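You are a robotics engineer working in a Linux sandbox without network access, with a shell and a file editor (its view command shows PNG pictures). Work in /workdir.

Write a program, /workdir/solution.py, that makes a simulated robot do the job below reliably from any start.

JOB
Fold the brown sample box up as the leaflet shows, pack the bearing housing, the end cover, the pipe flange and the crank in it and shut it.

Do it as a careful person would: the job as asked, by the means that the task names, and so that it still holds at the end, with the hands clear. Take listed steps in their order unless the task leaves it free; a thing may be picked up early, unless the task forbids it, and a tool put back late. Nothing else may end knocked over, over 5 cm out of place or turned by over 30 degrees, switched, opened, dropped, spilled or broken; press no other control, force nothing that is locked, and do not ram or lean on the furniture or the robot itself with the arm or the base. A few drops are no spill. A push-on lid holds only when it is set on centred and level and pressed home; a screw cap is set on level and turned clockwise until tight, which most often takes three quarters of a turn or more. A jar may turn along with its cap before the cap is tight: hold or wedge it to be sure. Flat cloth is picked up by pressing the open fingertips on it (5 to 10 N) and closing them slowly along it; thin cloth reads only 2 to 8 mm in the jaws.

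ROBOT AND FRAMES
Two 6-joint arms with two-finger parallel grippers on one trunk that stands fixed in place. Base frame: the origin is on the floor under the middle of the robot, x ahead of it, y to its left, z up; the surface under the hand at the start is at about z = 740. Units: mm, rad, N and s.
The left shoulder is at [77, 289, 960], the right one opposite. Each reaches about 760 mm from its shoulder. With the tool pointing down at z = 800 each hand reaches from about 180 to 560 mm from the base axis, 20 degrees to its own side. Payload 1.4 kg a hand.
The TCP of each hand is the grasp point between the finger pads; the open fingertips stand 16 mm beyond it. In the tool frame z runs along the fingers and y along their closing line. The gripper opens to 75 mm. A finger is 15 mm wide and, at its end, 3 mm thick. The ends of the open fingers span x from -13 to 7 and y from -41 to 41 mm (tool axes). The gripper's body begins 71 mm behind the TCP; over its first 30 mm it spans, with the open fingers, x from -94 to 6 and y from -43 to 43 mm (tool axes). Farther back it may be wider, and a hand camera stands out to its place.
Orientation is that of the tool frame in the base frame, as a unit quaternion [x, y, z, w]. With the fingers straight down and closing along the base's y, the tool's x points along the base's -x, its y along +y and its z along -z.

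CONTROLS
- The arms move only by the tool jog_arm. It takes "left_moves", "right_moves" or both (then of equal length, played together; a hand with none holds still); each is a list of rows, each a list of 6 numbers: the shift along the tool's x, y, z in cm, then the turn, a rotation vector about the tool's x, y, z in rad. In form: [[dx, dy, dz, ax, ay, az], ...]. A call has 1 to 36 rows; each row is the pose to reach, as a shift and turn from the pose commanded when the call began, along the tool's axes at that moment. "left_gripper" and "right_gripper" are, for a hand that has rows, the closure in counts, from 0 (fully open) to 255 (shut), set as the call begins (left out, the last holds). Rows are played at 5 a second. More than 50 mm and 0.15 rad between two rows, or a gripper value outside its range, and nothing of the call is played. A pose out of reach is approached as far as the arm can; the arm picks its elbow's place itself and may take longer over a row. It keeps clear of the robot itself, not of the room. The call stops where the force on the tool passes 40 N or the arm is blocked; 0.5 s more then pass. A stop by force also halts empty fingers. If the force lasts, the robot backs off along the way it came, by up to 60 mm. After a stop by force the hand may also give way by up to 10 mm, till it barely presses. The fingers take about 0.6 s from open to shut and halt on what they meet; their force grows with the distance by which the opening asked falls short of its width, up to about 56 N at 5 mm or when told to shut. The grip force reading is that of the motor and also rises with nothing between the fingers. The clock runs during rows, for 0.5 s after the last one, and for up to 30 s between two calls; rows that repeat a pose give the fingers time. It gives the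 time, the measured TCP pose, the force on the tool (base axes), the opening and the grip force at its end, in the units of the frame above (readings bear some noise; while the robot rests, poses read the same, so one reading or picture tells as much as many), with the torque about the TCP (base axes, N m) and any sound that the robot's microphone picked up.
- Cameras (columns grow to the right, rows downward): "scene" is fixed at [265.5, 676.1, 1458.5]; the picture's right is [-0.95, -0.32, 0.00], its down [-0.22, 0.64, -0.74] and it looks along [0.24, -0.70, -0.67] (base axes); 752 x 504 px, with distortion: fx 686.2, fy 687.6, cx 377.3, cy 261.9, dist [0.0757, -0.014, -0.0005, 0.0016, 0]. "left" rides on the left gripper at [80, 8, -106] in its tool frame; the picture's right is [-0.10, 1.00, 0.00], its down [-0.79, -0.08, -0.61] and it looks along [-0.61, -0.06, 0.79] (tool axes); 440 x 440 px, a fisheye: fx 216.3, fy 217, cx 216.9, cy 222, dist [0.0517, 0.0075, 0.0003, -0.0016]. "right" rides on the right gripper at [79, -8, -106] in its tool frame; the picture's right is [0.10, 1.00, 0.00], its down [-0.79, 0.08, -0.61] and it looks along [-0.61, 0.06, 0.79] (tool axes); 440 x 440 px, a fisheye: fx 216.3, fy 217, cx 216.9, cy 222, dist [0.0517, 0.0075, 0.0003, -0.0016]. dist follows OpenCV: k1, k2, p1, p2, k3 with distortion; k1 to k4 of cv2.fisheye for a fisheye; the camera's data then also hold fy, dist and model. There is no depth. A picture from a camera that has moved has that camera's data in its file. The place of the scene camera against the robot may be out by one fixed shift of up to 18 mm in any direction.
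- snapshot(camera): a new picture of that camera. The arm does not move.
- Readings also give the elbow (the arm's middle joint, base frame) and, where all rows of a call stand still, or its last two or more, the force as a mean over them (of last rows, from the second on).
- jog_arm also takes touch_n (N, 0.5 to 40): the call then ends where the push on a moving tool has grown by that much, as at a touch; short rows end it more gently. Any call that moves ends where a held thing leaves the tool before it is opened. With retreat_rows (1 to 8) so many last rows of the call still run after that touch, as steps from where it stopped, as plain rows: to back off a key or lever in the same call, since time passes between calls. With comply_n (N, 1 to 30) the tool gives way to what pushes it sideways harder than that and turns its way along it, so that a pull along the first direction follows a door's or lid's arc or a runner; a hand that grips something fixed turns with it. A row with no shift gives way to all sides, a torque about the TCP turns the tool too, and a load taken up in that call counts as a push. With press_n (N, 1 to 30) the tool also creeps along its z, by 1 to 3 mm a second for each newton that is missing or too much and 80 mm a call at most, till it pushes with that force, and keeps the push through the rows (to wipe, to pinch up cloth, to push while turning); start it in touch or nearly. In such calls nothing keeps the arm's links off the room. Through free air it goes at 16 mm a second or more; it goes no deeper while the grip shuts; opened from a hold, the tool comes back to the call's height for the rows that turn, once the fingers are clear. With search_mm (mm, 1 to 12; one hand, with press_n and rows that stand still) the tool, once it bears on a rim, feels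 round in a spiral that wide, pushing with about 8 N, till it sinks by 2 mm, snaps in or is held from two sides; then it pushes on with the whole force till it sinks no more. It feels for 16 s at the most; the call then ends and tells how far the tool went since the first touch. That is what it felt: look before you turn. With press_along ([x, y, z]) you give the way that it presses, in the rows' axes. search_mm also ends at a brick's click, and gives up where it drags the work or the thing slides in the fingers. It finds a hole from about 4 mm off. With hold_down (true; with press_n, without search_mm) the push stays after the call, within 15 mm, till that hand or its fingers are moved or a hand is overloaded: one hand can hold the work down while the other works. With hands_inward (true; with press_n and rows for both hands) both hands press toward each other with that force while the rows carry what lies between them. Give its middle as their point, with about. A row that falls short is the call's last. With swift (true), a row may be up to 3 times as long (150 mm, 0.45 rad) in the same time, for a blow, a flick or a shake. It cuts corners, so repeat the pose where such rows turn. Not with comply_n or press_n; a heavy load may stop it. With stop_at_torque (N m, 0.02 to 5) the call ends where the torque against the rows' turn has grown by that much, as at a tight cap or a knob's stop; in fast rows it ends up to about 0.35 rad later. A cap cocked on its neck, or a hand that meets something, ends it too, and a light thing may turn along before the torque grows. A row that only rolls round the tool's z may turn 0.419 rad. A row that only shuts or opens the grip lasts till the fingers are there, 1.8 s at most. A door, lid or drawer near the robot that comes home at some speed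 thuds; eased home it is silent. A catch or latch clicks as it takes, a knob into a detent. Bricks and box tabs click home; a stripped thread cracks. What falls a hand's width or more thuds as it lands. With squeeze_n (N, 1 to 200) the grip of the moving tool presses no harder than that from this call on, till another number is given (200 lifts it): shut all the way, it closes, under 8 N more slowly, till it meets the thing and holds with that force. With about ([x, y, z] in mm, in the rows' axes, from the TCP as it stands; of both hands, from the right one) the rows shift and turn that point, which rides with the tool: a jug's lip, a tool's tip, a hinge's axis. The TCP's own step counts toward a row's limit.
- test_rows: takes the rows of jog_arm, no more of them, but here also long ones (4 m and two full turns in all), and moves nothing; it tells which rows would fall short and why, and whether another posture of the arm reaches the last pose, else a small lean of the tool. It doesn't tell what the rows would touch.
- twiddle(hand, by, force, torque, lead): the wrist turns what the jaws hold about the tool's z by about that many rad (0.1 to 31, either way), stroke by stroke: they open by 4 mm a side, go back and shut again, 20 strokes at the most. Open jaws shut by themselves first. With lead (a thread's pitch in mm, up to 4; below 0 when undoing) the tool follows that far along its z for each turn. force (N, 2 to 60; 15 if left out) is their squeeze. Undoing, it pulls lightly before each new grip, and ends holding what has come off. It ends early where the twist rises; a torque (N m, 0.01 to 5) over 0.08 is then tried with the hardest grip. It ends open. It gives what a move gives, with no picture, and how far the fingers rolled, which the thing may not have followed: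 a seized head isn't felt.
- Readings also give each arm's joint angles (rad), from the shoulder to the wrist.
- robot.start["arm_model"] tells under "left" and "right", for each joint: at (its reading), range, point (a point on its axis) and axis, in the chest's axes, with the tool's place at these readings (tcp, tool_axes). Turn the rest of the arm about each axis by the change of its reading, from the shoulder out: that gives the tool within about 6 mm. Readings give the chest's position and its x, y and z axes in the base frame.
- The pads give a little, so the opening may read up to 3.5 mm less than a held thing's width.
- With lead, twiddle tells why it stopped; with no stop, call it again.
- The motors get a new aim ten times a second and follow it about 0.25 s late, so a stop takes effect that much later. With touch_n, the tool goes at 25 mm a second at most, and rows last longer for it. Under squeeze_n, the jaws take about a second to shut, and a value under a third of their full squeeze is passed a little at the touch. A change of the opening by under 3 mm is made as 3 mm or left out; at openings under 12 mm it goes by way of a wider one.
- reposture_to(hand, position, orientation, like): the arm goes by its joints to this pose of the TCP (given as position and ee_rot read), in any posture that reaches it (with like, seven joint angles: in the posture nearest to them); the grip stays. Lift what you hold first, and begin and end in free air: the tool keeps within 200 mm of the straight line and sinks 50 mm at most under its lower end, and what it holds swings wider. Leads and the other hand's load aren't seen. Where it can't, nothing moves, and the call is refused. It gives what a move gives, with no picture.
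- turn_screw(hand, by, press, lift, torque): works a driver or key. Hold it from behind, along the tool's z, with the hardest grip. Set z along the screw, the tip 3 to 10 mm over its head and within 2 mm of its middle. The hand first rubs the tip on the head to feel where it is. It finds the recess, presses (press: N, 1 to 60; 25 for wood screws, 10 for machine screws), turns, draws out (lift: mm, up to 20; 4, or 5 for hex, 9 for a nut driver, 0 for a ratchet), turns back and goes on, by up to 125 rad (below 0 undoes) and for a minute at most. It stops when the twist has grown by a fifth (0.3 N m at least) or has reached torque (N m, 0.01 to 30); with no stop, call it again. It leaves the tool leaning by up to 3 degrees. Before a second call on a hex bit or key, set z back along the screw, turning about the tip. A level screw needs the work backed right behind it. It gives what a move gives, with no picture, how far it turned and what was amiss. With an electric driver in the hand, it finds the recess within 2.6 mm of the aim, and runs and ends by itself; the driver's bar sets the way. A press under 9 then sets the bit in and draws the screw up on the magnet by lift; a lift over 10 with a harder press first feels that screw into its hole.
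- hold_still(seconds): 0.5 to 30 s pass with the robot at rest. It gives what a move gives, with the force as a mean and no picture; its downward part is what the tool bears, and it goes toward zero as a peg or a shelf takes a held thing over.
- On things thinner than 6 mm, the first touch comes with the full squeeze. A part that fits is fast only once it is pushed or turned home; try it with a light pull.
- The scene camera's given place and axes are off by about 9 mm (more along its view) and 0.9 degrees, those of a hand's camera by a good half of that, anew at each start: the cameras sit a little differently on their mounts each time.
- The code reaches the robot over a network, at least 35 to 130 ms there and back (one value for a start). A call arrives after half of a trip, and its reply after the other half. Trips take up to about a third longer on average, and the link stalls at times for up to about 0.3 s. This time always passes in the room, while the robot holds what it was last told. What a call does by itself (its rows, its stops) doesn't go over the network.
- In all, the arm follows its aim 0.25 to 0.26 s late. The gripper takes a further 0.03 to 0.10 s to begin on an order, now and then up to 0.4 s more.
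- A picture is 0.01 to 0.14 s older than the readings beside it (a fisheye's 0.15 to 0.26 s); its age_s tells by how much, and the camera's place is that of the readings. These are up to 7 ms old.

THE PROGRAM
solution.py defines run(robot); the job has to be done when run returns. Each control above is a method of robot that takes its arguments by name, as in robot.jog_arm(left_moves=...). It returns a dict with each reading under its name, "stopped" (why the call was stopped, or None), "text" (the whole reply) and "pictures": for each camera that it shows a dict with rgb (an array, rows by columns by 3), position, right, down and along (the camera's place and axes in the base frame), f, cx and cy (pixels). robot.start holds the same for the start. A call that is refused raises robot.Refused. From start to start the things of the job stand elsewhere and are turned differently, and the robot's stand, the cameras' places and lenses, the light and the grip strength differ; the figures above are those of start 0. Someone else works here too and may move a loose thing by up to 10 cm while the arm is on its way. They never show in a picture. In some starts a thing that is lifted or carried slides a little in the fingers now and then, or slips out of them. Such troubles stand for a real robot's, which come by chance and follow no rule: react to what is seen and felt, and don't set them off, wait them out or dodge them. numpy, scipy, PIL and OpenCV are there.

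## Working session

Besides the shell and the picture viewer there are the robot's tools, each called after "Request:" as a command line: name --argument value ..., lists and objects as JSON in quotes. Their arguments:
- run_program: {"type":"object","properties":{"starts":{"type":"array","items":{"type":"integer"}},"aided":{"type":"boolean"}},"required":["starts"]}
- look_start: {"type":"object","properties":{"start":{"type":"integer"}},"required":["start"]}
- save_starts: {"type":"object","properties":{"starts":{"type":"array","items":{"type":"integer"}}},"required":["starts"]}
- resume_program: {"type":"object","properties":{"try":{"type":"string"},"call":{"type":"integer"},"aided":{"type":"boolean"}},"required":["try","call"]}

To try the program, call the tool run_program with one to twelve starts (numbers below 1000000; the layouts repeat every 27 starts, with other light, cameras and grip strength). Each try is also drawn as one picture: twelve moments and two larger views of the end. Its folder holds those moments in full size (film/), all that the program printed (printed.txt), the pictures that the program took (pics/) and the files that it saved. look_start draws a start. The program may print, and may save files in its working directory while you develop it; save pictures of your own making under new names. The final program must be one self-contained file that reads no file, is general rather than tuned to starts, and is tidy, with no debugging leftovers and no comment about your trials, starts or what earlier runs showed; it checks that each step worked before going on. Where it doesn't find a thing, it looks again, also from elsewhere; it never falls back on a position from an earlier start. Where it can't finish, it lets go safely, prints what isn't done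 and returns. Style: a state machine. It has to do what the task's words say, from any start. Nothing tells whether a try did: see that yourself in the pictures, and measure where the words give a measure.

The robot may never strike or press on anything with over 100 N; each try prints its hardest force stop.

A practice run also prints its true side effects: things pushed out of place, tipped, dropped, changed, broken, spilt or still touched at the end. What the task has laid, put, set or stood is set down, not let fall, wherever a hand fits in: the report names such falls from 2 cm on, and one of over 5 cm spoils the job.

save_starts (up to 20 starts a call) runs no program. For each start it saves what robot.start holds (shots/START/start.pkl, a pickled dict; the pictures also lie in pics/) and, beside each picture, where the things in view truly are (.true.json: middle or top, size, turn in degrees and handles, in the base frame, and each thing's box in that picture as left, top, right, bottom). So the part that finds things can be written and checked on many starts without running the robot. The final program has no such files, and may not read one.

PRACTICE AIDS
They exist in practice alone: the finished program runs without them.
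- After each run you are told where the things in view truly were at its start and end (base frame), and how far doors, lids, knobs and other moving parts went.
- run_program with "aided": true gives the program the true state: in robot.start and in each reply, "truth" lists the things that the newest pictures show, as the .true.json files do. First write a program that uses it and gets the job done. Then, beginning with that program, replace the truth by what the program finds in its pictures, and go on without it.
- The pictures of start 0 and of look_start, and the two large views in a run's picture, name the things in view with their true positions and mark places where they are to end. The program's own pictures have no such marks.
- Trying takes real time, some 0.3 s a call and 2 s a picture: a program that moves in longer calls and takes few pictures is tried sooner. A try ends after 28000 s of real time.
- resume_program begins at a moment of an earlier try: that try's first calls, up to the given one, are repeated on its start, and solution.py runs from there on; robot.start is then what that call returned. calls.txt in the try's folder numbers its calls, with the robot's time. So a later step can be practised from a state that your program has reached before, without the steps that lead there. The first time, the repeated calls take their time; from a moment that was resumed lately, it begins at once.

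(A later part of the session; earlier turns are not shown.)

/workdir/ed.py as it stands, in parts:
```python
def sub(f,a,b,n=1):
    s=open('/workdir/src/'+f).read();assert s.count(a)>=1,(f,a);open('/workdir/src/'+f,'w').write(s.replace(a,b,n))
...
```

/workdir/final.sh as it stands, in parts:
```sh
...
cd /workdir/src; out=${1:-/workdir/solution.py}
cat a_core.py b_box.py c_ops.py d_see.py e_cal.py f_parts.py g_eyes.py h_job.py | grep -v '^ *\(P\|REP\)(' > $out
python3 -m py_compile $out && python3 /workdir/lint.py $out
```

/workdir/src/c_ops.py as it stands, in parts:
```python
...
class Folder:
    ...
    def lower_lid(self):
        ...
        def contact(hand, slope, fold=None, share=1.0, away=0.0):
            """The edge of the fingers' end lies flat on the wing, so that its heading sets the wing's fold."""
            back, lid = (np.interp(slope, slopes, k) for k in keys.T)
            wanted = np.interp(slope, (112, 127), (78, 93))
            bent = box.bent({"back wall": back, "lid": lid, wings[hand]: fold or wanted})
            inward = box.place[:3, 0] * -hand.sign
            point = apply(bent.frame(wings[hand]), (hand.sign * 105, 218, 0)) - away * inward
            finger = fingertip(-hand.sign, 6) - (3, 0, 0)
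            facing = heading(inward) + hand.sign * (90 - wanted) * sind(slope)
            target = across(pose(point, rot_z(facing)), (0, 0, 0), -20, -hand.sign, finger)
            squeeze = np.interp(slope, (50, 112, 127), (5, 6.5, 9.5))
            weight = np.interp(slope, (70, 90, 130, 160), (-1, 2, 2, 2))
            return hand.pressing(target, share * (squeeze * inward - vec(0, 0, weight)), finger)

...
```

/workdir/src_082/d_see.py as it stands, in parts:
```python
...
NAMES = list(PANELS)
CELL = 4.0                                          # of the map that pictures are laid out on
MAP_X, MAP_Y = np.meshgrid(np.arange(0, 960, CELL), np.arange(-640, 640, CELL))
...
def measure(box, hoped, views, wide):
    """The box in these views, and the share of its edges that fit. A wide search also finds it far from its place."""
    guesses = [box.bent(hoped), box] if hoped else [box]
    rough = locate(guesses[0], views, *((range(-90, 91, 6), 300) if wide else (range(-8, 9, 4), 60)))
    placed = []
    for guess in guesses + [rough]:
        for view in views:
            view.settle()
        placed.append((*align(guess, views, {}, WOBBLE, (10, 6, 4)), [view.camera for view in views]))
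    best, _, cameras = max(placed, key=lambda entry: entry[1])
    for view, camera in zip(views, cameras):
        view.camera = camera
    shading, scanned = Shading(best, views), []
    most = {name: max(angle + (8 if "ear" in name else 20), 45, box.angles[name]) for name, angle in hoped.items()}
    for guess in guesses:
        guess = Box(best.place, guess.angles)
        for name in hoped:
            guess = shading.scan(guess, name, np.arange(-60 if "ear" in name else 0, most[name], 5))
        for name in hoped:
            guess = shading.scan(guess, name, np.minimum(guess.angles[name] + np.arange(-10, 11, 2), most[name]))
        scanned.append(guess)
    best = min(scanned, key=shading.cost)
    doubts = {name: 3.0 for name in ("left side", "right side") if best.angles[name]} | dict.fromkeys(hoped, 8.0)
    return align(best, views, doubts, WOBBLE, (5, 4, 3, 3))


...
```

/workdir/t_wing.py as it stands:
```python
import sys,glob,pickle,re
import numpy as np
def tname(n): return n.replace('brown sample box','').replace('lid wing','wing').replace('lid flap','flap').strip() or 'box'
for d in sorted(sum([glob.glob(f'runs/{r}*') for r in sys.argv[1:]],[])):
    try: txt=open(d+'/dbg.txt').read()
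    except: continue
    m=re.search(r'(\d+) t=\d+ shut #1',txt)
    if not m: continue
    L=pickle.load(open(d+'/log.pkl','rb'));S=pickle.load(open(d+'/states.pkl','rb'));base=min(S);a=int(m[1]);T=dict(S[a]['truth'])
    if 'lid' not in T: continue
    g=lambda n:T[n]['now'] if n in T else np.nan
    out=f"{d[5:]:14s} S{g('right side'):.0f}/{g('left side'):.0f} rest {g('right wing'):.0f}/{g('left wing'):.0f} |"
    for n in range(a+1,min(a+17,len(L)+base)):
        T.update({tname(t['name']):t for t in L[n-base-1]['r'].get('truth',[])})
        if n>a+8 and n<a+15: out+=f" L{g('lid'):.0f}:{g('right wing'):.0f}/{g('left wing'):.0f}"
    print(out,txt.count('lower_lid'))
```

```bash
cd /workdir; python3 t_lid.py 083_start229 695 710; python3 t_wing.py 083
```

```text
695 t1167 (415 -2 91) B36 L0 W57/50 FL98 | 121 235 33 lean 20,-3 hd 6 F -0.8 0.1 -1.2 | -123 235 34 lean 20,-3 hd -7 F 1.2 0.1 -2.0
696 t1170 (415 -3 91) B35 L-0 W78/77 FL98 | 97 218 14 lean 21,-2 hd 6 F -4.5 0.1 -0.1 | -94 219 16 lean 22,-3 hd -7 F 4.3 -0.0 -0.4
697 t1171 (413 -3 90) B45 L0 W78/77 FL98 | 96 218 15 lean 21,-3 hd 8 F -3.9 -0.3 1.5 | -94 219 15 lean 21,-3 hd -8 F 3.5 -0.3 1.4
698 t1172 (413 -3 90) B55 L2 W78/76 FL98 | 96 219 14 lean 21,-3 hd 10 F -4.4 -0.3 1.0 | -95 219 14 lean 21,-4 hd -10 F 3.9 -0.0 1.3
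699 t1173 (414 -3 91) B64 L3 W78/76 FL98 | 96 219 14 lean 21,-3 hd 10 F -4.6 -0.3 0.6 | -94 219 14 lean 20,-4 hd -11 F 4.5 -0.1 1.4
700 t1174 (414 -4 91) B72 L6 W78/76 FL98 | 96 218 13 lean 21,-3 hd 11 F -4.4 -0.4 0.1 | -95 218 13 lean 20,-4 hd -12 F 4.7 -0.3 0.6
701 t1175 (414 -4 91) B80 L9 W78/75 FL98 | 96 217 12 lean 20,-3 hd 12 F -4.7 -0.5 -1.0 | -94 217 13 lean 20,-4 hd -12 F 4.6 -0.1 -0.7
702 t1177 (414 -4 91) B90 L9 W78/76 FL98 | 97 216 12 lean 20,-3 hd 11 F -5.0 -0.3 -1.0 | -94 215 12 lean 20,-4 hd -12 F 5.0 -0.3 -0.4
703 t1178 (415 -4 91) B91 L20 W78/76 FL98 | 97 215 12 lean 20,-3 hd 11 F -5.5 -0.4 -1.5 | -93 215 12 lean 20,-3 hd -11 F 5.1 -0.1 -0.7
704 t1179 (415 -4 91) B91 L32 W89/86 FL98 | 94 213 13 lean 20,1 hd 1 F -7.5 -0.3 -0.6 | -91 214 12 lean 20,-0 hd -1 F 7.5 -0.2 -0.3
705 t1180 (415 -4 91) B91 L42 W93/90 FL98 | 92 213 14 lean 20,1 hd -3 F -8.1 -0.1 -0.6 | -90 214 13 lean 20,1 hd 2 F 8.5 -0.3 -1.0
706 t1181 (415 -4 91) B91 L53 W94/90 FL98 | 93 213 14 lean 20,1 hd -2 F -8.4 -0.3 -1.0 | -90 213 14 lean 20,1 hd 2 F 8.5 -0.4 -0.8
707 t1182 (415 -4 91) B91 L64 W95/91 FL98 | 92 213 15 lean 20,1 hd -2 F -8.7 -0.5 -1.3 | -90 213 14 lean 20,1 hd 2 F 8.5 -0.5 -1.1
708 t1184 (415 -4 91) B91 L76 W97/91 FL98 | 92 214 15 lean 21,1 hd -2 F -8.7 -0.6 -1.6 | -89 212 15 lean 20,1 hd 1 F 8.5 -0.7 -1.0
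709 t1186 (415 -4 91) B91 L76 W87/89 FL98 | 111 230 -38 lean 20,1 hd -1 F 0.7 -0.1 1.8 | -111 228 -37 lean 20,0 hd 0 F -0.6 0.3 2.1
710 t1188 (415 -4 91) B91 L76 W87/89 FL98 | 174 196 -110 lean 0,0 hd -8 F 0.3 -0.2 0.9 | -174 193 -111 lean 0,0 hd 7 F -0.1 -0.0 0.7
083_start229   S90/92 rest 57/50 | L20:78/76 L32:89/86 L42:93/90 L53:94/90 L64:95/91 L76:97/91 1
```

```bash
cd /workdir && cat > /tmp/e.py <<'EOF'
from ed import *
sub('c_ops.py','wanted = np.interp(slope, (112, 127), (78, 93))','wanted = np.interp(slope, (112, 127), (78, 94))')
sub('d_see.py','''    most = {name: max(angle + (8 if "ear" in name else 20), 45, box.angles[name]) for name, angle in hoped.items()}
''','''    most = {name: min(max(angle + (8 if "ear" in name else 20), 45, box.angles[name]), STOPS.get(name, 180))
            for name, angle in hoped.items()}
''')
sub('d_see.py','''CELL = 4.0 ''','''STOPS = {"back wall": 93}                           # it can't fold past the ears
CELL = 4.0 ''')
EOF
PYTHONPATH=/workdir python3 /tmp/e.py && ./final.sh && wc solution.py && cp solution.py sol_084.py && cp -r src src_084 && grep -n "P(\|REP(\|traceback\|open(" solution.py | head
```

```text
undefined set()
unused globals [] []
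1957 lines
 1956 11839 98201 solution.py
```

Request:
run_program --starts '[238,239,240,241,242,243,244,245,246,247,248,249]'

```text
start 238: the program ran to its end; ended at 1189 s after 714 calls; force stops 0; side effects: none; picture: runs/084_start238/film.png
truly, at the start (base frame, mm): brown sample box middle [431.0, 56.0, 741.0], turned -108.0 degrees; bearing housing middle [539.0, 367.0, 751.0], turned -101.0 degrees; brown sample box inside top [432.0, 55.0, 743.0], turned -108.0 degrees; end cover middle [563.0, 268.0, 751.0], turned 31.0 degrees; pipe flange middle [408.0, -223.0, 752.0], turned 100.0 degrees; crank middle [574.0, -220.0, 751.0], turned 112.0 degrees; brown sample box right front ear middle [302.0, -24.0, 741.0], turned to 0.0 degrees (shut 90.0, open 0.0); brown sample box right side middle [394.0, -55.0, 741.0], turned to 0.0 degrees (shut 90.0, open 0.0); brown sample box right back ear middle [485.0, -84.0, 741.0], turned to 0.0 degrees (shut 90.0, open 0.0); brown sample box front wall middle [339.0, 85.0, 741.0], turned to -0.0 degrees (shut 90.0, open 0.0); brown sample box wall top middle [317.0, 93.0, 741.0], turned to 0.0 degrees (shut 90.0, open 0.0); brown sample box inner wall middle [296.0, 100.0, 741.0], turned to 0.0 degrees (shut 90.0, open 0.0); brown sample box back wall middle [522.0, 26.0, 741.0], turned to -0.0 degrees (shut 90.0, open 0.0); brown sample box right lid wing middle [578.0, -105.0, 741.0], turned to 0.0 degrees (shut 90.0, open 0.0); brown sample box left front ear middle [374.0, 196.0, 741.0], turned to 0.0 degrees (shut 90.0, open 0.0); brown sample box lid middle [609.0, -3.0, 741.0], turned to 0.0 degrees (shut 90.0, open 0.0)
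truly, at the end (base frame, mm): brown sample box inside top [414.0, 4.0, 743.0], turned 89.0 degrees; brown sample box left side middle [414.0, -93.0, 761.0], turned to 91.1 degrees (shut 90.0, open 0.0); brown sample box right side middle [418.0, 100.0, 761.0], turned to 90.9 degrees (shut 90.0, open 0.0); brown sample box right lid wing middle [416.0, 96.0, 762.0], turned to 87.3 degrees (shut 90.0, open 0.0); brown sample box back wall middle [340.0, 5.0, 761.0], turned to 90.6 degrees (shut 90.0, open 0.0); brown sample box lid middle [411.0, 4.0, 777.0], turned to 92.2 degrees (shut 90.0, open 0.0); brown sample box wall top middle [490.0, 2.0, 781.0], turned to 80.0 degrees (shut 90.0, open 0.0); brown sample box inner wall middle [486.0, 2.0, 763.0], turned to 98.8 degrees (shut 90.0, open 0.0); brown sample box front wall middle [493.0, 2.0, 761.0], turned to 89.3 degrees (shut 90.0, open 0.0)
truly, parts that move: brown sample box right front ear turns from 90 (shut) to 0 (open) degrees: 0 at the start, -78.9 to 151.8 on the way, 89.5 at the end; brown sample box right side turns from 90 (shut) to 0 (open) degrees: 0 at the start, 0 to 160.8 on the way, 90.9 at the end; brown sample box right back ear turns from 90 (shut) to 0 (open) degrees: 0 at the start, -78.9 to 158.2 on the way, 91 at the end; brown sample box front wall turns from 90 (shut) to 0 (open) degrees: -0 at the start, -0.5 to 91.6 on the way, 89.3 at the end; brown sample box wall top turns from 90 (shut) to 0 (open) degrees: 0 at the start, -1.1 to 98.4 on the way, 80 at the end; brown sample box inner wall turns from 90 (shut) to 0 (open) degrees: 0 at the start, 0 to 109.8 on the way, 98.8 at the end; brown sample box back wall turns from 90 (shut) to 0 (open) degrees: -0 at the start,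 -0.3 to 90.7 on the way, 90.6 at the end; brown sample box right lid wing turns from 90 (shut) to 0 (open) degrees: 0 at the start, 0 to 95.8 on the way, 87.3 at the end

start 239: the program ran to its end; ended at 1197 s after 707 calls; force stops 1, the hardest at 40 N; side effects: none; picture: runs/084_start239/film.png
truly, at the start (base frame, mm): brown sample box middle [334.0, -22.0, 741.0], turned -91.0 degrees; bearing housing middle [300.0, 261.0, 751.0], turned -20.0 degrees; brown sample box inside top [336.0, -22.0, 743.0], turned -91.0 degrees; end cover middle [441.0, 185.0, 751.0], turned 140.0 degrees; pipe flange middle [388.0, -258.0, 752.0], turned -59.0 degrees; crank middle [497.0, -321.0, 751.0], turned -59.0 degrees; brown sample box left side middle [335.0, 94.0, 741.0], turned to 0.0 degrees (shut 90.0, open 0.0); brown sample box left front ear middle [238.0, 95.0, 741.0], turned to 0.0 degrees (shut 90.0, open 0.0); brown sample box left back ear middle [431.0, 93.0, 741.0], turned to 0.0 degrees (shut 90.0, open 0.0); brown sample box right side middle [332.0, -138.0, 741.0], turned to 0.0 degrees (shut 90.0, open 0.0); brown sample box right front ear middle [235.0, -136.0, 741.0], turned to 0.0 degrees (shut 90.0, open 0.0); brown sample box front wall middle [238.0, -21.0, 741.0], turned to -0.0 degrees (shut 90.0, open 0.0); brown sample box wall top middle [215.0, -20.0, 741.0], turned to 0.0 degrees (shut 90.0, open 0.0); brown sample box back wall middle [430.0, -23.0, 741.0], turned to -0.0 degrees (shut 90.0, open 0.0); brown sample box inner wall middle [192.0, -20.0, 741.0], turned to 0.0 degrees (shut 90.0, open 0.0); brown sample box right back ear middle [428.0, -139.0, 741.0], turned to 0.0 degrees (shut 90.0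, open 0.0)
truly, at the end (base frame, mm): brown sample box inside top [421.0, -7.0, 743.0], turned 90.0 degrees; brown sample box right back ear middle [352.0, 67.0, 761.0], turned to 95.7 degrees (shut 90.0, open 0.0); brown sample box left side middle [422.0, -103.0, 761.0], turned to 91.5 degrees (shut 90.0, open 0.0); brown sample box right side middle [423.0, 89.0, 761.0], turned to 90.3 degrees (shut 90.0, open 0.0); brown sample box right lid wing middle [421.0, 85.0, 762.0], turned to 87.2 degrees (shut 90.0, open 0.0); brown sample box back wall middle [347.0, -7.0, 761.0], turned to 90.7 degrees (shut 90.0, open 0.0); brown sample box lid middle [418.0, -7.0, 777.0], turned to 92.0 degrees (shut 90.0, open 0.0); brown sample box wall top middle [496.0, -8.0, 781.0], turned to 80.9 degrees (shut 90.0, open 0.0); brown sample box inner wall middle [493.0, -8.0, 762.0], turned to 97.9 degrees (shut 90.0, open 0.0); brown sample box front wall middle [500.0, -8.0, 761.0], turned to 89.3 degrees (shut 90.0, open 0.0)
truly, parts that move: brown sample box left side turns from 90 (shut) to 0 (open) degrees: 0 at the start, 0 to 160.8 on the way, 91.5 at the end; brown sample box left front ear turns from 90 (shut) to 0 (open) degrees: 0 at the start, -78.9 to 155.7 on the way, 89.5 at the end; brown sample box left back ear turns from 90 (shut) to 0 (open) degrees: 0 at the start, -78.9 to 160 on the way, 92.8 at the end; brown sample box right side turns from 90 (shut) to 0 (open) degrees: 0 at the start, 0 to 160.3 on the way, 90.3 at the end; brown sample box right front ear turns from 90 (shut) to 0 (open) degrees: 0 at the start, -77.8 to 144.6 on the way, 89.5 at the end; brown sample box front wall turns from 90 (shut) to 0 (open) degrees: -0 at the start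, -0.7 to 91.2 on the way, 89.3 at the end; brown sample box wall top turns from 90 (shut) to 0 (open) degrees: 0 at the start, -1.4 to 98.2 on the way, 80.9 at the end; brown sample box back wall turns from 90 (shut) to 0 (open) degrees: -0 at the start, -0.5 to 90.8 on the way, 90.7 at the end
sides: stopped in row 2 (left hand): the force on the tool passed its limit at 40 N (the readings are from after the stop); the commanded pose is now the measured one

start 240: the program ran to its end; ended at 1236 s after 733 calls; force stops 0; side effects: none; picture: runs/084_start240/film.png
truly, at the start (base frame, mm): brown sample box middle [413.0, 43.0, 741.0], turned -75.0 degrees; bearing housing middle [394.0, 227.0, 751.0], turned 140.0 degrees; brown sample box inside top [414.0, 43.0, 743.0], turned -75.0 degrees; end cover middle [267.0, 293.0, 751.0], turned -158.0 degrees; pipe flange middle [278.0, -162.0, 752.0], turned -170.0 degrees; crank middle [594.0, -78.0, 751.0], turned 15.0 degrees; brown sample box inner wall middle [276.0, 5.0, 741.0], turned to 0.0 degrees (shut 90.0, open 0.0); brown sample box wall top middle [298.0, 11.0, 741.0], turned to 0.0 degrees (shut 90.0, open 0.0); brown sample box front wall middle [320.0, 17.0, 741.0], turned to -0.0 degrees (shut 90.0, open 0.0); brown sample box right front ear middle [350.0, -95.0, 741.0], turned to 0.0 degrees (shut 90.0, open 0.0); brown sample box left front ear middle [288.0, 129.0, 741.0], turned to 0.0 degrees (shut 90.0, open 0.0); brown sample box right side middle [444.0, -69.0, 741.0], turned to 0.0 degrees (shut 90.0, open 0.0); brown sample box left side middle [382.0, 155.0, 741.0], turned to 0.0 degrees (shut 90.0, open 0.0); brown sample box left back ear middle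 [474.0, 180.0, 741.0], turned to 0.0 degrees (shut 90.0, open 0.0); brown sample box back wall middle [506.0, 68.0, 741.0], turned to -0.0 degrees (shut 90.0, open 0.0); brown sample box right back ear middle [536.0, -43.0, 741.0], turned to 0.0 degrees (shut 90.0, open 0.0)
truly, at the end (base frame, mm): brown sample box middle [413.0, 6.0, 741.0], turned 91.0 degrees; brown sample box inside top [412.0, 6.0, 743.0], turned 91.0 degrees; brown sample box right side middle [412.0, 102.0, 761.0], turned to 90.1 degrees (shut 90.0, open 0.0); brown sample box right lid wing middle [409.0, 99.0, 762.0], turned to 87.2 degrees (shut 90.0, open 0.0); brown sample box left side middle [415.0, -90.0, 761.0], turned to 91.2 degrees (shut 90.0, open 0.0); brown sample box back wall middle [337.0, 5.0, 761.0], turned to 90.7 degrees (shut 90.0, open 0.0); brown sample box lid middle [409.0, 6.0, 777.0], turned to 92.1 degrees (shut 90.0, open 0.0); brown sample box wall top middle [487.0, 7.0, 781.0], turned to 80.8 degrees (shut 90.0, open 0.0); brown sample box inner wall middle [483.0, 7.0, 762.0], turned to 98.0 degrees (shut 90.0, open 0.0); brown sample box front wall middle [490.0, 7.0, 761.0], turned to 89.3 degrees (shut 90.0, open 0.0)
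truly, parts that move: brown sample box inner wall turns from 90 (shut) to 0 (open) degrees: 0 at the start, 0 to 108.4 on the way, 98 at the end; brown sample box wall top turns from 90 (shut) to 0 (open) degrees: 0 at the start, -1.3 to 98.1 on the way, 80.8 at the end; brown sample box front wall turns from 90 (shut) to 0 (open) degrees: -0 at the start, -0.9 to 91.4 on the way, 89.3 at the end; brown sample box right front ear turns from 90 (shut) to 0 (open) degrees: 0 at the start, -77.8 to 149.3 on the way, 89.5 at the end; brown sample box left front ear turns from 90 (shut) to 0 (open) degrees: 0 at the start, -78.9 to 151.6 on the way, 89.5 at the end; brown sample box right side turns from 90 (shut) to 0 (open) degrees: 0 at the start, 0 to 160.3 on the way, 90.1 at the end; brown sample box left side turns from 90 (shut) to 0 (open) degrees: 0 at the start, 0 to 160.9 on the way, 91.2 at the end; brown sample box left back ear turns from 90 (shut) to 0 (open) degrees: 0 at the start, -78.9 to 161.2 on the way, 92.6 at the end
clear: stopped in row 7 (right hand): the held thing left the tool; the commanded pose is now the measured one

start 241: the program ran to its end; ended at 1246 s after 722 calls; force stops 0; side effects: none; picture: runs/084_start241/film.png
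truly, at the start (base frame, mm): brown sample box middle [359.0, 62.0, 741.0], turned -77.0 degrees; bearing housing middle [333.0, 283.0, 751.0], turned 58.0 degrees; brown sample box inside top [360.0, 63.0, 743.0], turned -77.0 degrees; end cover middle [379.0, 365.0, 751.0], turned -147.0 degrees; pipe flange middle [500.0, -123.0, 752.0], turned -165.0 degrees; crank middle [309.0, -141.0, 751.0], turned -23.0 degrees; brown sample box right front ear middle [290.0, -73.0, 741.0], turned to 0.0 degrees (shut 90.0, open 0.0); brown sample box left side middle [332.0, 175.0, 741.0], turned to 0.0 degrees (shut 90.0, open 0.0); brown sample box right side middle [385.0, -51.0, 741.0], turned to 0.0 degrees (shut 90.0, open 0.0); brown sample box left back ear middle [425.0, 197.0, 741.0], turned to 0.0 degrees (shut 90.0, open 0.0); brown sample box left front ear middle [237.0, 153.0, 741.0], turned to 0.0 degrees (shut 90.0, open 0.0); brown sample box front wall middle [265.0, 40.0, 741.0], turned to -0.0 degrees (shut 90.0, open 0.0); brown sample box wall top middle [242.0, 35.0, 741.0], turned to -0.0 degrees (shut 90.0, open 0.0); brown sample box inner wall middle [221.0, 30.0, 741.0], turned to 0.0 degrees (shut 90.0, open 0.0); brown sample box right back ear middle [478.0, -29.0, 741.0], turned to 0.0 degrees (shut 90.0, open 0.0); brown sample box back wall middle [452.0, 84.0, 741.0], turned to -0.0 degrees (shut 90.0, open 0.0)
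truly, at the end (base frame, mm): brown sample box inside top [421.0, -3.0, 743.0], turned 90.0 degrees; brown sample box left side middle [423.0, -100.0, 761.0], turned to 91.4 degrees (shut 90.0, open 0.0); brown sample box left lid wing middle [420.0, -96.0, 762.0], turned to 87.4 degrees (shut 90.0, open 0.0); brown sample box right side middle [423.0, 93.0, 761.0], turned to 90.9 degrees (shut 90.0, open 0.0); brown sample box right lid wing middle [420.0, 89.0, 762.0], turned to 87.3 degrees (shut 90.0, open 0.0); brown sample box back wall middle [346.0, -3.0, 761.0], turned to 90.6 degrees (shut 90.0, open 0.0); brown sample box lid middle [418.0, -3.0, 777.0], turned to 92.2 degrees (shut 90.0, open 0.0); brown sample box wall top middle [496.0, -4.0, 781.0], turned to 81.2 degrees (shut 90.0, open 0.0); brown sample box inner wall middle [492.0, -4.0, 762.0], turned to 97.6 degrees (shut 90.0, open 0.0); brown sample box front wall middle [500.0, -4.0, 761.0], turned to 89.3 degrees (shut 90.0, open 0.0)
truly, parts that move: brown sample box right front ear turns from 90 (shut) to 0 (open) degrees: 0 at the start, -77.5 to 152.8 on the way, 89.5 at the end; brown sample box left side turns from 90 (shut) to 0 (open) degrees: 0 at the start, 0 to 159.9 on the way, 91.4 at the end; brown sample box right side turns from 90 (shut) to 0 (open) degrees: 0 at the start, 0 to 160.2 on the way, 90.9 at the end; brown sample box left back ear turns from 90 (shut) to 0 (open) degrees: 0 at the start, -76.3 to 154.3 on the way, 90 at the end; brown sample box left front ear turns from 90 (shut) to 0 (open) degrees: 0 at the start, -76.3 to 155.3 on the way, 89.5 at the end; brown sample box front wall turns from 90 (shut) to 0 (open) degrees: -0 at the start, -0.8 to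 91.5 on the way, 89.3 at the end; brown sample box wall top turns from 90 (shut) to 0 (open) degrees: -0 at the start, -1.5 to 98.4 on the way, 81.2 at the end; brown sample box inner wall turns from 90 (shut) to 0 (open) degrees: 0 at the start, 0 to 109.1 on the way, 97.6 at the end
clear: the bearing housing isn't in the fingers

start 242: the program ran to its end; ended at 1198 s after 696 calls; force stops 0; side effects: none; picture: runs/084_start242/film.png
truly, at the start (base frame, mm): brown sample box middle [412.0, -19.0, 741.0], turned -68.0 degrees; bearing housing middle [304.0, 283.0, 751.0], turned -23.0 degrees; brown sample box inside top [413.0, -18.0, 743.0], turned -68.0 degrees; end cover middle [240.0, 164.0, 751.0], turned -10.0 degrees; pipe flange middle [532.0, -262.0, 752.0], turned -23.0 degrees; crank middle [315.0, -392.0, 751.0], turned -53.0 degrees; brown sample box right front ear middle [365.0, -163.0, 741.0], turned to 0.0 degrees (shut 90.0, open 0.0); brown sample box left side middle [368.0, 89.0, 741.0], turned to 0.0 degrees (shut 90.0, open 0.0); brown sample box left front ear middle [278.0, 52.0, 741.0], turned to 0.0 degrees (shut 90.0, open 0.0); brown sample box right side middle [455.0, -127.0, 741.0], turned to 0.0 degrees (shut 90.0, open 0.0); brown sample box wall top middle [301.0, -64.0, 741.0], turned to 0.0 degrees (shut 90.0, open 0.0); brown sample box front wall middle [322.0, -55.0, 741.0], turned to -0.0 degrees (shut 90.0, open 0.0); brown sample box inner wall middle [281.0, -72.0, 741.0], turned to 0.0 degrees (shut 90.0, open 0.0); brown sample box left back ear middle [456.0, 124.0, 741.0], turned to 0.0 degrees (shut 90.0, open 0.0); brown sample box right back ear middle [544.0, -90.0,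 741.0], turned to 0.0 degrees (shut 90.0, open 0.0); brown sample box back wall middle [501.0, 17.0, 741.0], turned to -0.0 degrees (shut 90.0, open 0.0)
truly, at the end (base frame, mm): brown sample box inside top [410.0, 2.0, 743.0], turned 90.0 degrees; brown sample box right side middle [411.0, 98.0, 761.0], turned to 91.3 degrees (shut 90.0, open 0.0); brown sample box right lid wing middle [409.0, 95.0, 762.0], turned to 87.4 degrees (shut 90.0, open 0.0); brown sample box left side middle [411.0, -94.0, 761.0], turned to 91.5 degrees (shut 90.0, open 0.0); brown sample box back wall middle [335.0, 2.0, 761.0], turned to 90.7 degrees (shut 90.0, open 0.0); brown sample box lid middle [407.0, 2.0, 777.0], turned to 92.1 degrees (shut 90.0, open 0.0); brown sample box wall top middle [485.0, 2.0, 781.0], turned to 80.6 degrees (shut 90.0, open 0.0); brown sample box inner wall middle [481.0, 2.0, 763.0], turned to 98.2 degrees (shut 90.0, open 0.0); brown sample box front wall middle [488.0, 2.0, 761.0], turned to 89.3 degrees (shut 90.0, open 0.0)
truly, parts that move: brown sample box right front ear turns from 90 (shut) to 0 (open) degrees: 0 at the start, -78.9 to 151.4 on the way, 89.5 at the end; brown sample box left side turns from 90 (shut) to 0 (open) degrees: 0 at the start, 0 to 160.2 on the way, 91.5 at the end; brown sample box left front ear turns from 90 (shut) to 0 (open) degrees: 0 at the start, -77.5 to 153.4 on the way, 89.5 at the end; brown sample box right side turns from 90 (shut) to 0 (open) degrees: 0 at the start, 0 to 160.6 on the way, 91.3 at the end; brown sample box wall top turns from 90 (shut) to 0 (open) degrees: 0 at the start, -1.5 to 98.4 on the way, 80.6 at the end; brown sample box front wall turns from 90 (shut) to 0 (open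) degrees: -0 at the start, -0.6 to 91.5 on the way, 89.3 at the end; brown sample box inner wall turns from 90 (shut) to 0 (open) degrees: 0 at the start, 0 to 109.5 on the way, 98.2 at the end; brown sample box left back ear turns from 90 (shut) to 0 (open) degrees: 0 at the start, -77.5 to 160.1 on the way, 92.5 at the end
clear: the pipe flange isn't in the fingers

start 243: the program ran to its end; ended at 311 s after 259 calls; force stops 0; side effects: none; picture: runs/084_start243/film.png
truly, at the start (base frame, mm): brown sample box middle [490.0, -25.0, 741.0], turned -12.0 degrees; bearing housing middle [252.0, 84.0, 751.0], turned -4.0 degrees; brown sample box inside top [491.0, -23.0, 743.0], turned -12.0 degrees; end cover middle [369.0, 235.0, 751.0], turned -147.0 degrees; pipe flange middle [335.0, -271.0, 752.0], turned 144.0 degrees; crank middle [207.0, -166.0, 751.0], turned 96.0 degrees; brown sample box left front ear middle [357.0, -97.0, 741.0], turned to 0.0 degrees (shut 90.0, open 0.0); brown sample box left back ear middle [396.0, 92.0, 741.0], turned to 0.0 degrees (shut 90.0, open 0.0); brown sample box inner wall middle [462.0, -164.0, 741.0], turned to 0.0 degrees (shut 90.0, open 0.0); brown sample box left side middle [377.0, -2.0, 741.0], turned to 0.0 degrees (shut 90.0, open 0.0); brown sample box wall top middle [466.0, -142.0, 741.0], turned to 0.0 degrees (shut 90.0, open 0.0); brown sample box front wall middle [471.0, -119.0, 741.0], turned to -0.0 degrees (shut 90.0, open 0.0); brown sample box left lid wing middle [424.0, 182.0, 741.0], turned to 0.0 degrees (shut 90.0, open 0.0); brown sample box back wall middle [510.0, 69.0, 741.0], turned to -0.0 degrees (shut 90.0, open 0.0); brown sample box lid middle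 [528.0, 158.0, 741.0], turned to 0.0 degrees (shut 90.0, open 0.0); brown sample box right front ear middle [584.0, -144.0, 741.0], turned to 0.0 degrees (shut 90.0, open 0.0)
truly, at the end (base frame, mm): brown sample box middle [490.0, -25.0, 742.0], turned -12.0 degrees; bearing housing middle [377.0, 390.0, 751.0], turned 70.0 degrees; brown sample box inside top [491.0, -23.0, 743.0], turned -12.0 degrees; end cover middle [480.0, 387.0, 751.0], turned -88.0 degrees; pipe flange middle [376.0, -384.0, 752.0], turned -145.0 degrees; crank middle [476.0, -385.0, 751.0], turned -174.0 degrees; brown sample box left lid wing middle [424.0, 182.0, 742.0], turned to 0.0 degrees (shut 90.0, open 0.0); brown sample box left front ear middle [357.0, -97.0, 742.0], turned to 0.0 degrees (shut 90.0, open 0.0); brown sample box inner wall middle [462.0, -164.0, 742.0], turned to -0.0 degrees (shut 90.0, open 0.0); brown sample box left back ear middle [396.0, 92.0, 742.0], turned to 0.1 degrees (shut 90.0, open 0.0); brown sample box wall top middle [466.0, -142.0, 742.0], turned to -0.0 degrees (shut 90.0, open 0.0); brown sample box front wall middle [471.0, -119.0, 742.0], turned to 0.0 degrees (shut 90.0, open 0.0); brown sample box lid flap middle [546.0, 243.0, 741.0], turned to 0.0 degrees (shut 90.0, open 0.0); brown sample box lid middle [528.0, 158.0, 742.0], turned to -0.0 degrees (shut 90.0, open 0.0); brown sample box left side middle [377.0, -2.0, 742.0], turned to 0.1 degrees (shut 90.0, open 0.0); brown sample box back wall middle [510.0, 69.0, 742.0], turned to -0.0 degrees (shut 90.0, open 0.0)
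truly, parts that move: brown sample box left front ear turns from 90 (shut) to 0 (open) degrees: 0 at the start, 0 to 0 on the way, 0 at the end; brown sample box left back ear turns from 90 (shut) to 0 (open) degrees: 0 at the start, 0 to 0.1 on the way, 0.1 at the end; brown sample box inner wall turns from 90 (shut) to 0 (open) degrees: 0 at the start, 0 to 0 on the way, -0 at the end; brown sample box left side turns from 90 (shut) to 0 (open) degrees: 0 at the start, 0 to 0.1 on the way, 0.1 at the end; brown sample box wall top turns from 90 (shut) to 0 (open) degrees: 0 at the start, 0 to 0 on the way, -0 at the end; brown sample box front wall turns from 90 (shut) to 0 (open) degrees: -0 at the start, -0 to -0 on the way, 0 at the end; brown sample box left lid wing turns from 90 (shut) to 0 (open) degrees: 0 at the start, 0 to 0 on the way, 0 at the end; brown sample box back wall turns from 90 (shut) to 0 (open) degrees: -0 at the start, -0 to -0 on the way, -0 at the end
lay_out: the hands can't slide the blank from where it lies
Not done: laying the blank out, raising the sides, tucking the ears in, rolling the front wall in, creasing the flap, setting the flap, creasing the wings, raising the back wall, packing the parts, shutting the lid

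start 244: the program ran to its end; ended at 1288 s after 765 calls; force stops 0; side effects: none; picture: runs/084_start244/film.png
truly, at the start (base frame, mm): brown sample box middle [361.0, -174.0, 741.0], turned -20.0 degrees; bearing housing middle [337.0, 145.0, 751.0], turned -132.0 degrees; brown sample box inside top [361.0, -172.0, 743.0], turned -20.0 degrees; end cover middle [231.0, 170.0, 751.0], turned 13.0 degrees; pipe flange middle [298.0, -516.0, 752.0], turned 79.0 degrees; crank middle [315.0, -405.0, 751.0], turned -72.0 degrees; brown sample box left back ear middle [284.0, -45.0, 741.0], turned to 0.0 degrees (shut 90.0, open 0.0); brown sample box inner wall middle [313.0, -307.0, 741.0], turned to 0.0 degrees (shut 90.0, open 0.0); brown sample box left lid wing middle [324.0, 41.0, 741.0], turned to 0.0 degrees (shut 90.0, open 0.0); brown sample box wall top middle [321.0, -286.0, 741.0], turned to 0.0 degrees (shut 90.0, open 0.0); brown sample box front wall middle [328.0, -264.0, 741.0], turned to -0.0 degrees (shut 90.0, open 0.0); brown sample box left side middle [251.0, -135.0, 741.0], turned to 0.0 degrees (shut 90.0, open 0.0); brown sample box back wall middle [393.0, -83.0, 741.0], turned to -0.0 degrees (shut 90.0, open 0.0); brown sample box right front ear middle [437.0, -304.0, 741.0], turned to 0.0 degrees (shut 90.0, open 0.0); brown sample box lid middle [423.0, 3.0, 741.0], turned to 0.0 degrees (shut 90.0, open 0.0); brown sample box left front ear middle [219.0, -227.0, 741.0], turned to 0.0 degrees (shut 90.0, open 0.0)
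truly, at the end (base frame, mm): brown sample box inside top [422.0, 0.0, 743.0], turned 91.0 degrees; brown sample box right side middle [422.0, 96.0, 761.0], turned to 90.2 degrees (shut 90.0, open 0.0); brown sample box right lid wing middle [420.0, 92.0, 762.0], turned to 87.2 degrees (shut 90.0, open 0.0); brown sample box left side middle [424.0, -96.0, 761.0], turned to 91.5 degrees (shut 90.0, open 0.0); brown sample box left lid wing middle [421.0, -93.0, 762.0], turned to 87.4 degrees (shut 90.0, open 0.0); brown sample box back wall middle [347.0, -1.0, 761.0], turned to 90.5 degrees (shut 90.0, open 0.0); brown sample box lid middle [419.0, 0.0, 777.0], turned to 92.3 degrees (shut 90.0, open 0.0); brown sample box wall top middle [497.0, 0.0, 781.0], turned to 80.9 degrees (shut 90.0, open 0.0); brown sample box inner wall middle [493.0, 0.0, 762.0], turned to 97.9 degrees (shut 90.0, open 0.0); brown sample box front wall middle [500.0, 0.0, 761.0], turned to 89.3 degrees (shut 90.0, open 0.0)
truly, parts that move: brown sample box left back ear turns from 90 (shut) to 0 (open) degrees: 0 at the start, -78.1 to 155.2 on the way, 89.8 at the end; brown sample box inner wall turns from 90 (shut) to 0 (open) degrees: 0 at the start, 0 to 109.4 on the way, 97.9 at the end; brown sample box left lid wing turns from 90 (shut) to 0 (open) degrees: 0 at the start, 0 to 99.2 on the way, 87.4 at the end; brown sample box wall top turns from 90 (shut) to 0 (open) degrees: 0 at the start, -1.2 to 98.5 on the way, 80.9 at the end; brown sample box front wall turns from 90 (shut) to 0 (open) degrees: -0 at the start, -0.3 to 91.6 on the way, 89.3 at the end; brown sample box left side turns from 90 (shut) to 0 (open) degrees: 0 at the start, 0 to 160.4 on the way, 91.5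 at the end; brown sample box back wall turns from 90 (shut) to 0 (open) degrees: -0 at the start, -0.2 to 90.7 on the way, 90.5 at the end; brown sample box right front ear turns from 90 (shut) to 0 (open) degrees: 0 at the start, -76.7 to 145.4 on the way, 89.5 at the end
clear: stopped in row 1 (left hand): the held thing left the tool; the commanded pose is now the measured one

start 245: the program ran to its end; ended at 1319 s after 760 calls; force stops 0; side effects: none; picture: runs/084_start245/film.png
truly, at the start (base frame, mm): brown sample box middle [379.0, -55.0, 741.0], turned -94.0 degrees; bearing housing middle [506.0, 171.0, 751.0], turned 130.0 degrees; brown sample box inside top [381.0, -55.0, 743.0], turned -94.0 degrees; end cover middle [377.0, 226.0, 751.0], turned -162.0 degrees; pipe flange middle [398.0, -441.0, 752.0], turned 98.0 degrees; crank middle [301.0, -272.0, 751.0], turned -31.0 degrees; brown sample box right front ear middle [274.0, -164.0, 741.0], turned to 0.0 degrees (shut 90.0, open 0.0); brown sample box right side middle [371.0, -171.0, 741.0], turned to 0.0 degrees (shut 90.0, open 0.0); brown sample box left front ear middle [290.0, 68.0, 741.0], turned to 0.0 degrees (shut 90.0, open 0.0); brown sample box front wall middle [283.0, -48.0, 741.0], turned to -0.0 degrees (shut 90.0, open 0.0); brown sample box wall top middle [260.0, -47.0, 741.0], turned to 0.0 degrees (shut 90.0, open 0.0); brown sample box inner wall middle [238.0, -45.0, 741.0], turned to 0.0 degrees (shut 90.0, open 0.0); brown sample box left side middle [387.0, 61.0, 741.0], turned to 0.0 degrees (shut 90.0, open 0.0); brown sample box right back ear middle [466.0, -177.0, 741.0], turned to 0.0 degrees (shut 90.0, open 0.0); brown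 sample box back wall middle [475.0, -62.0, 741.0], turned to -0.0 degrees (shut 90.0, open 0.0); brown sample box left back ear middle [482.0, 54.0, 741.0], turned to 0.0 degrees (shut 90.0, open 0.0)
truly, at the end (base frame, mm): brown sample box inside top [424.0, 1.0, 743.0], turned 90.0 degrees; brown sample box right side middle [425.0, 97.0, 761.0], turned to 91.2 degrees (shut 90.0, open 0.0); brown sample box right lid wing middle [423.0, 94.0, 762.0], turned to 87.4 degrees (shut 90.0, open 0.0); brown sample box left side middle [426.0, -95.0, 761.0], turned to 91.2 degrees (shut 90.0, open 0.0); brown sample box back wall middle [349.0, 1.0, 761.0], turned to 90.7 degrees (shut 90.0, open 0.0); brown sample box lid middle [421.0, 1.0, 777.0], turned to 92.0 degrees (shut 90.0, open 0.0); brown sample box wall top middle [499.0, 1.0, 781.0], turned to 80.8 degrees (shut 90.0, open 0.0); brown sample box inner wall middle [496.0, 1.0, 762.0], turned to 98.1 degrees (shut 90.0, open 0.0); brown sample box front wall middle [503.0, 1.0, 761.0], turned to 89.3 degrees (shut 90.0, open 0.0)
truly, parts that move: brown sample box right front ear turns from 90 (shut) to 0 (open) degrees: 0 at the start, -75.3 to 152.3 on the way, 89.5 at the end; brown sample box right side turns from 90 (shut) to 0 (open) degrees: 0 at the start, 0 to 159.6 on the way, 91.2 at the end; brown sample box left front ear turns from 90 (shut) to 0 (open) degrees: 0 at the start, -77 to 151.8 on the way, 89.5 at the end; brown sample box front wall turns from 90 (shut) to 0 (open) degrees: -0 at the start, -0.7 to 91.3 on the way, 89.3 at the end; brown sample box wall top turns from 90 (shut) to 0 (open) degrees: 0 at the start, -1.3 to 98.5 on the way, 80.8 at the end; brown sample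 box inner wall turns from 90 (shut) to 0 (open) degrees: 0 at the start, 0 to 109.1 on the way, 98.1 at the end; brown sample box left side turns from 90 (shut) to 0 (open) degrees: 0 at the start, 0 to 160.1 on the way, 91.2 at the end; brown sample box right back ear turns from 90 (shut) to 0 (open) degrees: 0 at the start, -75.3 to 165.4 on the way, 95.6 at the end
survey: the views of the blank disagree

start 246: the program ran to its end; ended at 1162 s after 685 calls; force stops 0; side effects: none; picture: runs/084_start246/film.png
truly, at the start (base frame, mm): brown sample box middle [411.0, -25.0, 741.0], turned -83.0 degrees; bearing housing middle [277.0, 190.0, 751.0], turned -87.0 degrees; brown sample box inside top [413.0, -25.0, 743.0], turned -83.0 degrees; end cover middle [433.0, 278.0, 751.0], turned 3.0 degrees; pipe flange middle [459.0, -294.0, 752.0], turned -11.0 degrees; crank middle [296.0, -242.0, 751.0], turned 163.0 degrees; brown sample box right front ear middle [330.0, -153.0, 741.0], turned to 0.0 degrees (shut 90.0, open 0.0); brown sample box right side middle [426.0, -140.0, 741.0], turned to 0.0 degrees (shut 90.0, open 0.0); brown sample box front wall middle [316.0, -38.0, 741.0], turned to -0.0 degrees (shut 90.0, open 0.0); brown sample box wall top middle [293.0, -40.0, 741.0], turned to 0.0 degrees (shut 90.0, open 0.0); brown sample box inner wall middle [271.0, -43.0, 741.0], turned to 0.0 degrees (shut 90.0, open 0.0); brown sample box left front ear middle [299.0, 77.0, 741.0], turned to 0.0 degrees (shut 90.0, open 0.0); brown sample box right back ear middle [521.0, -127.0, 741.0], turned to 0.0 degrees (shut 90.0, open 0.0); brown sample box left side middle [396.0, 90.0, 741.0], turned to 0.0 degrees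 (shut 90.0, open 0.0); brown sample box back wall middle [507.0, -12.0, 741.0], turned to -0.0 degrees (shut 90.0, open 0.0); brown sample box right lid wing middle [613.0, -106.0, 741.0], turned to 0.0 degrees (shut 90.0, open 0.0)
truly, at the end (base frame, mm): brown sample box inside top [412.0, -6.0, 743.0], turned 89.0 degrees; brown sample box right side middle [416.0, 90.0, 761.0], turned to 91.2 degrees (shut 90.0, open 0.0); brown sample box right lid wing middle [413.0, 87.0, 762.0], turned to 87.4 degrees (shut 90.0, open 0.0); brown sample box left side middle [411.0, -102.0, 761.0], turned to 91.0 degrees (shut 90.0, open 0.0); brown sample box back wall middle [338.0, -4.0, 761.0], turned to 90.7 degrees (shut 90.0, open 0.0); brown sample box lid middle [409.0, -6.0, 777.0], turned to 92.1 degrees (shut 90.0, open 0.0); brown sample box wall top middle [487.0, -8.0, 781.0], turned to 80.3 degrees (shut 90.0, open 0.0); brown sample box inner wall middle [484.0, -7.0, 763.0], turned to 98.5 degrees (shut 90.0, open 0.0); brown sample box front wall middle [491.0, -8.0, 761.0], turned to 89.3 degrees (shut 90.0, open 0.0)
truly, parts that move: brown sample box right front ear turns from 90 (shut) to 0 (open) degrees: 0 at the start, -78.6 to 154.1 on the way, 89.5 at the end; brown sample box right side turns from 90 (shut) to 0 (open) degrees: 0 at the start, 0 to 160.6 on the way, 91.2 at the end; brown sample box front wall turns from 90 (shut) to 0 (open) degrees: -0 at the start, -0.7 to 91.2 on the way, 89.3 at the end; brown sample box wall top turns from 90 (shut) to 0 (open) degrees: 0 at the start, -1.4 to 98.7 on the way, 80.3 at the end; brown sample box inner wall turns from 90 (shut) to 0 (open) degrees: 0 at the start, 0 to 110.1 on the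 way, 98.5 at the end; brown sample box left front ear turns from 90 (shut) to 0 (open) degrees: 0 at the start, -78.5 to 154.9 on the way, 89.5 at the end; brown sample box right back ear turns from 90 (shut) to 0 (open) degrees: 0 at the start, -78.6 to 160.1 on the way, 92.2 at the end; brown sample box left side turns from 90 (shut) to 0 (open) degrees: 0 at the start, 0 to 160.5 on the way, 91 at the end

start 247: the program ran to its end; ended at 1900 s after 1262 calls; force stops 1, the hardest at 40 N; side effects: none; picture: runs/084_start247/film.png
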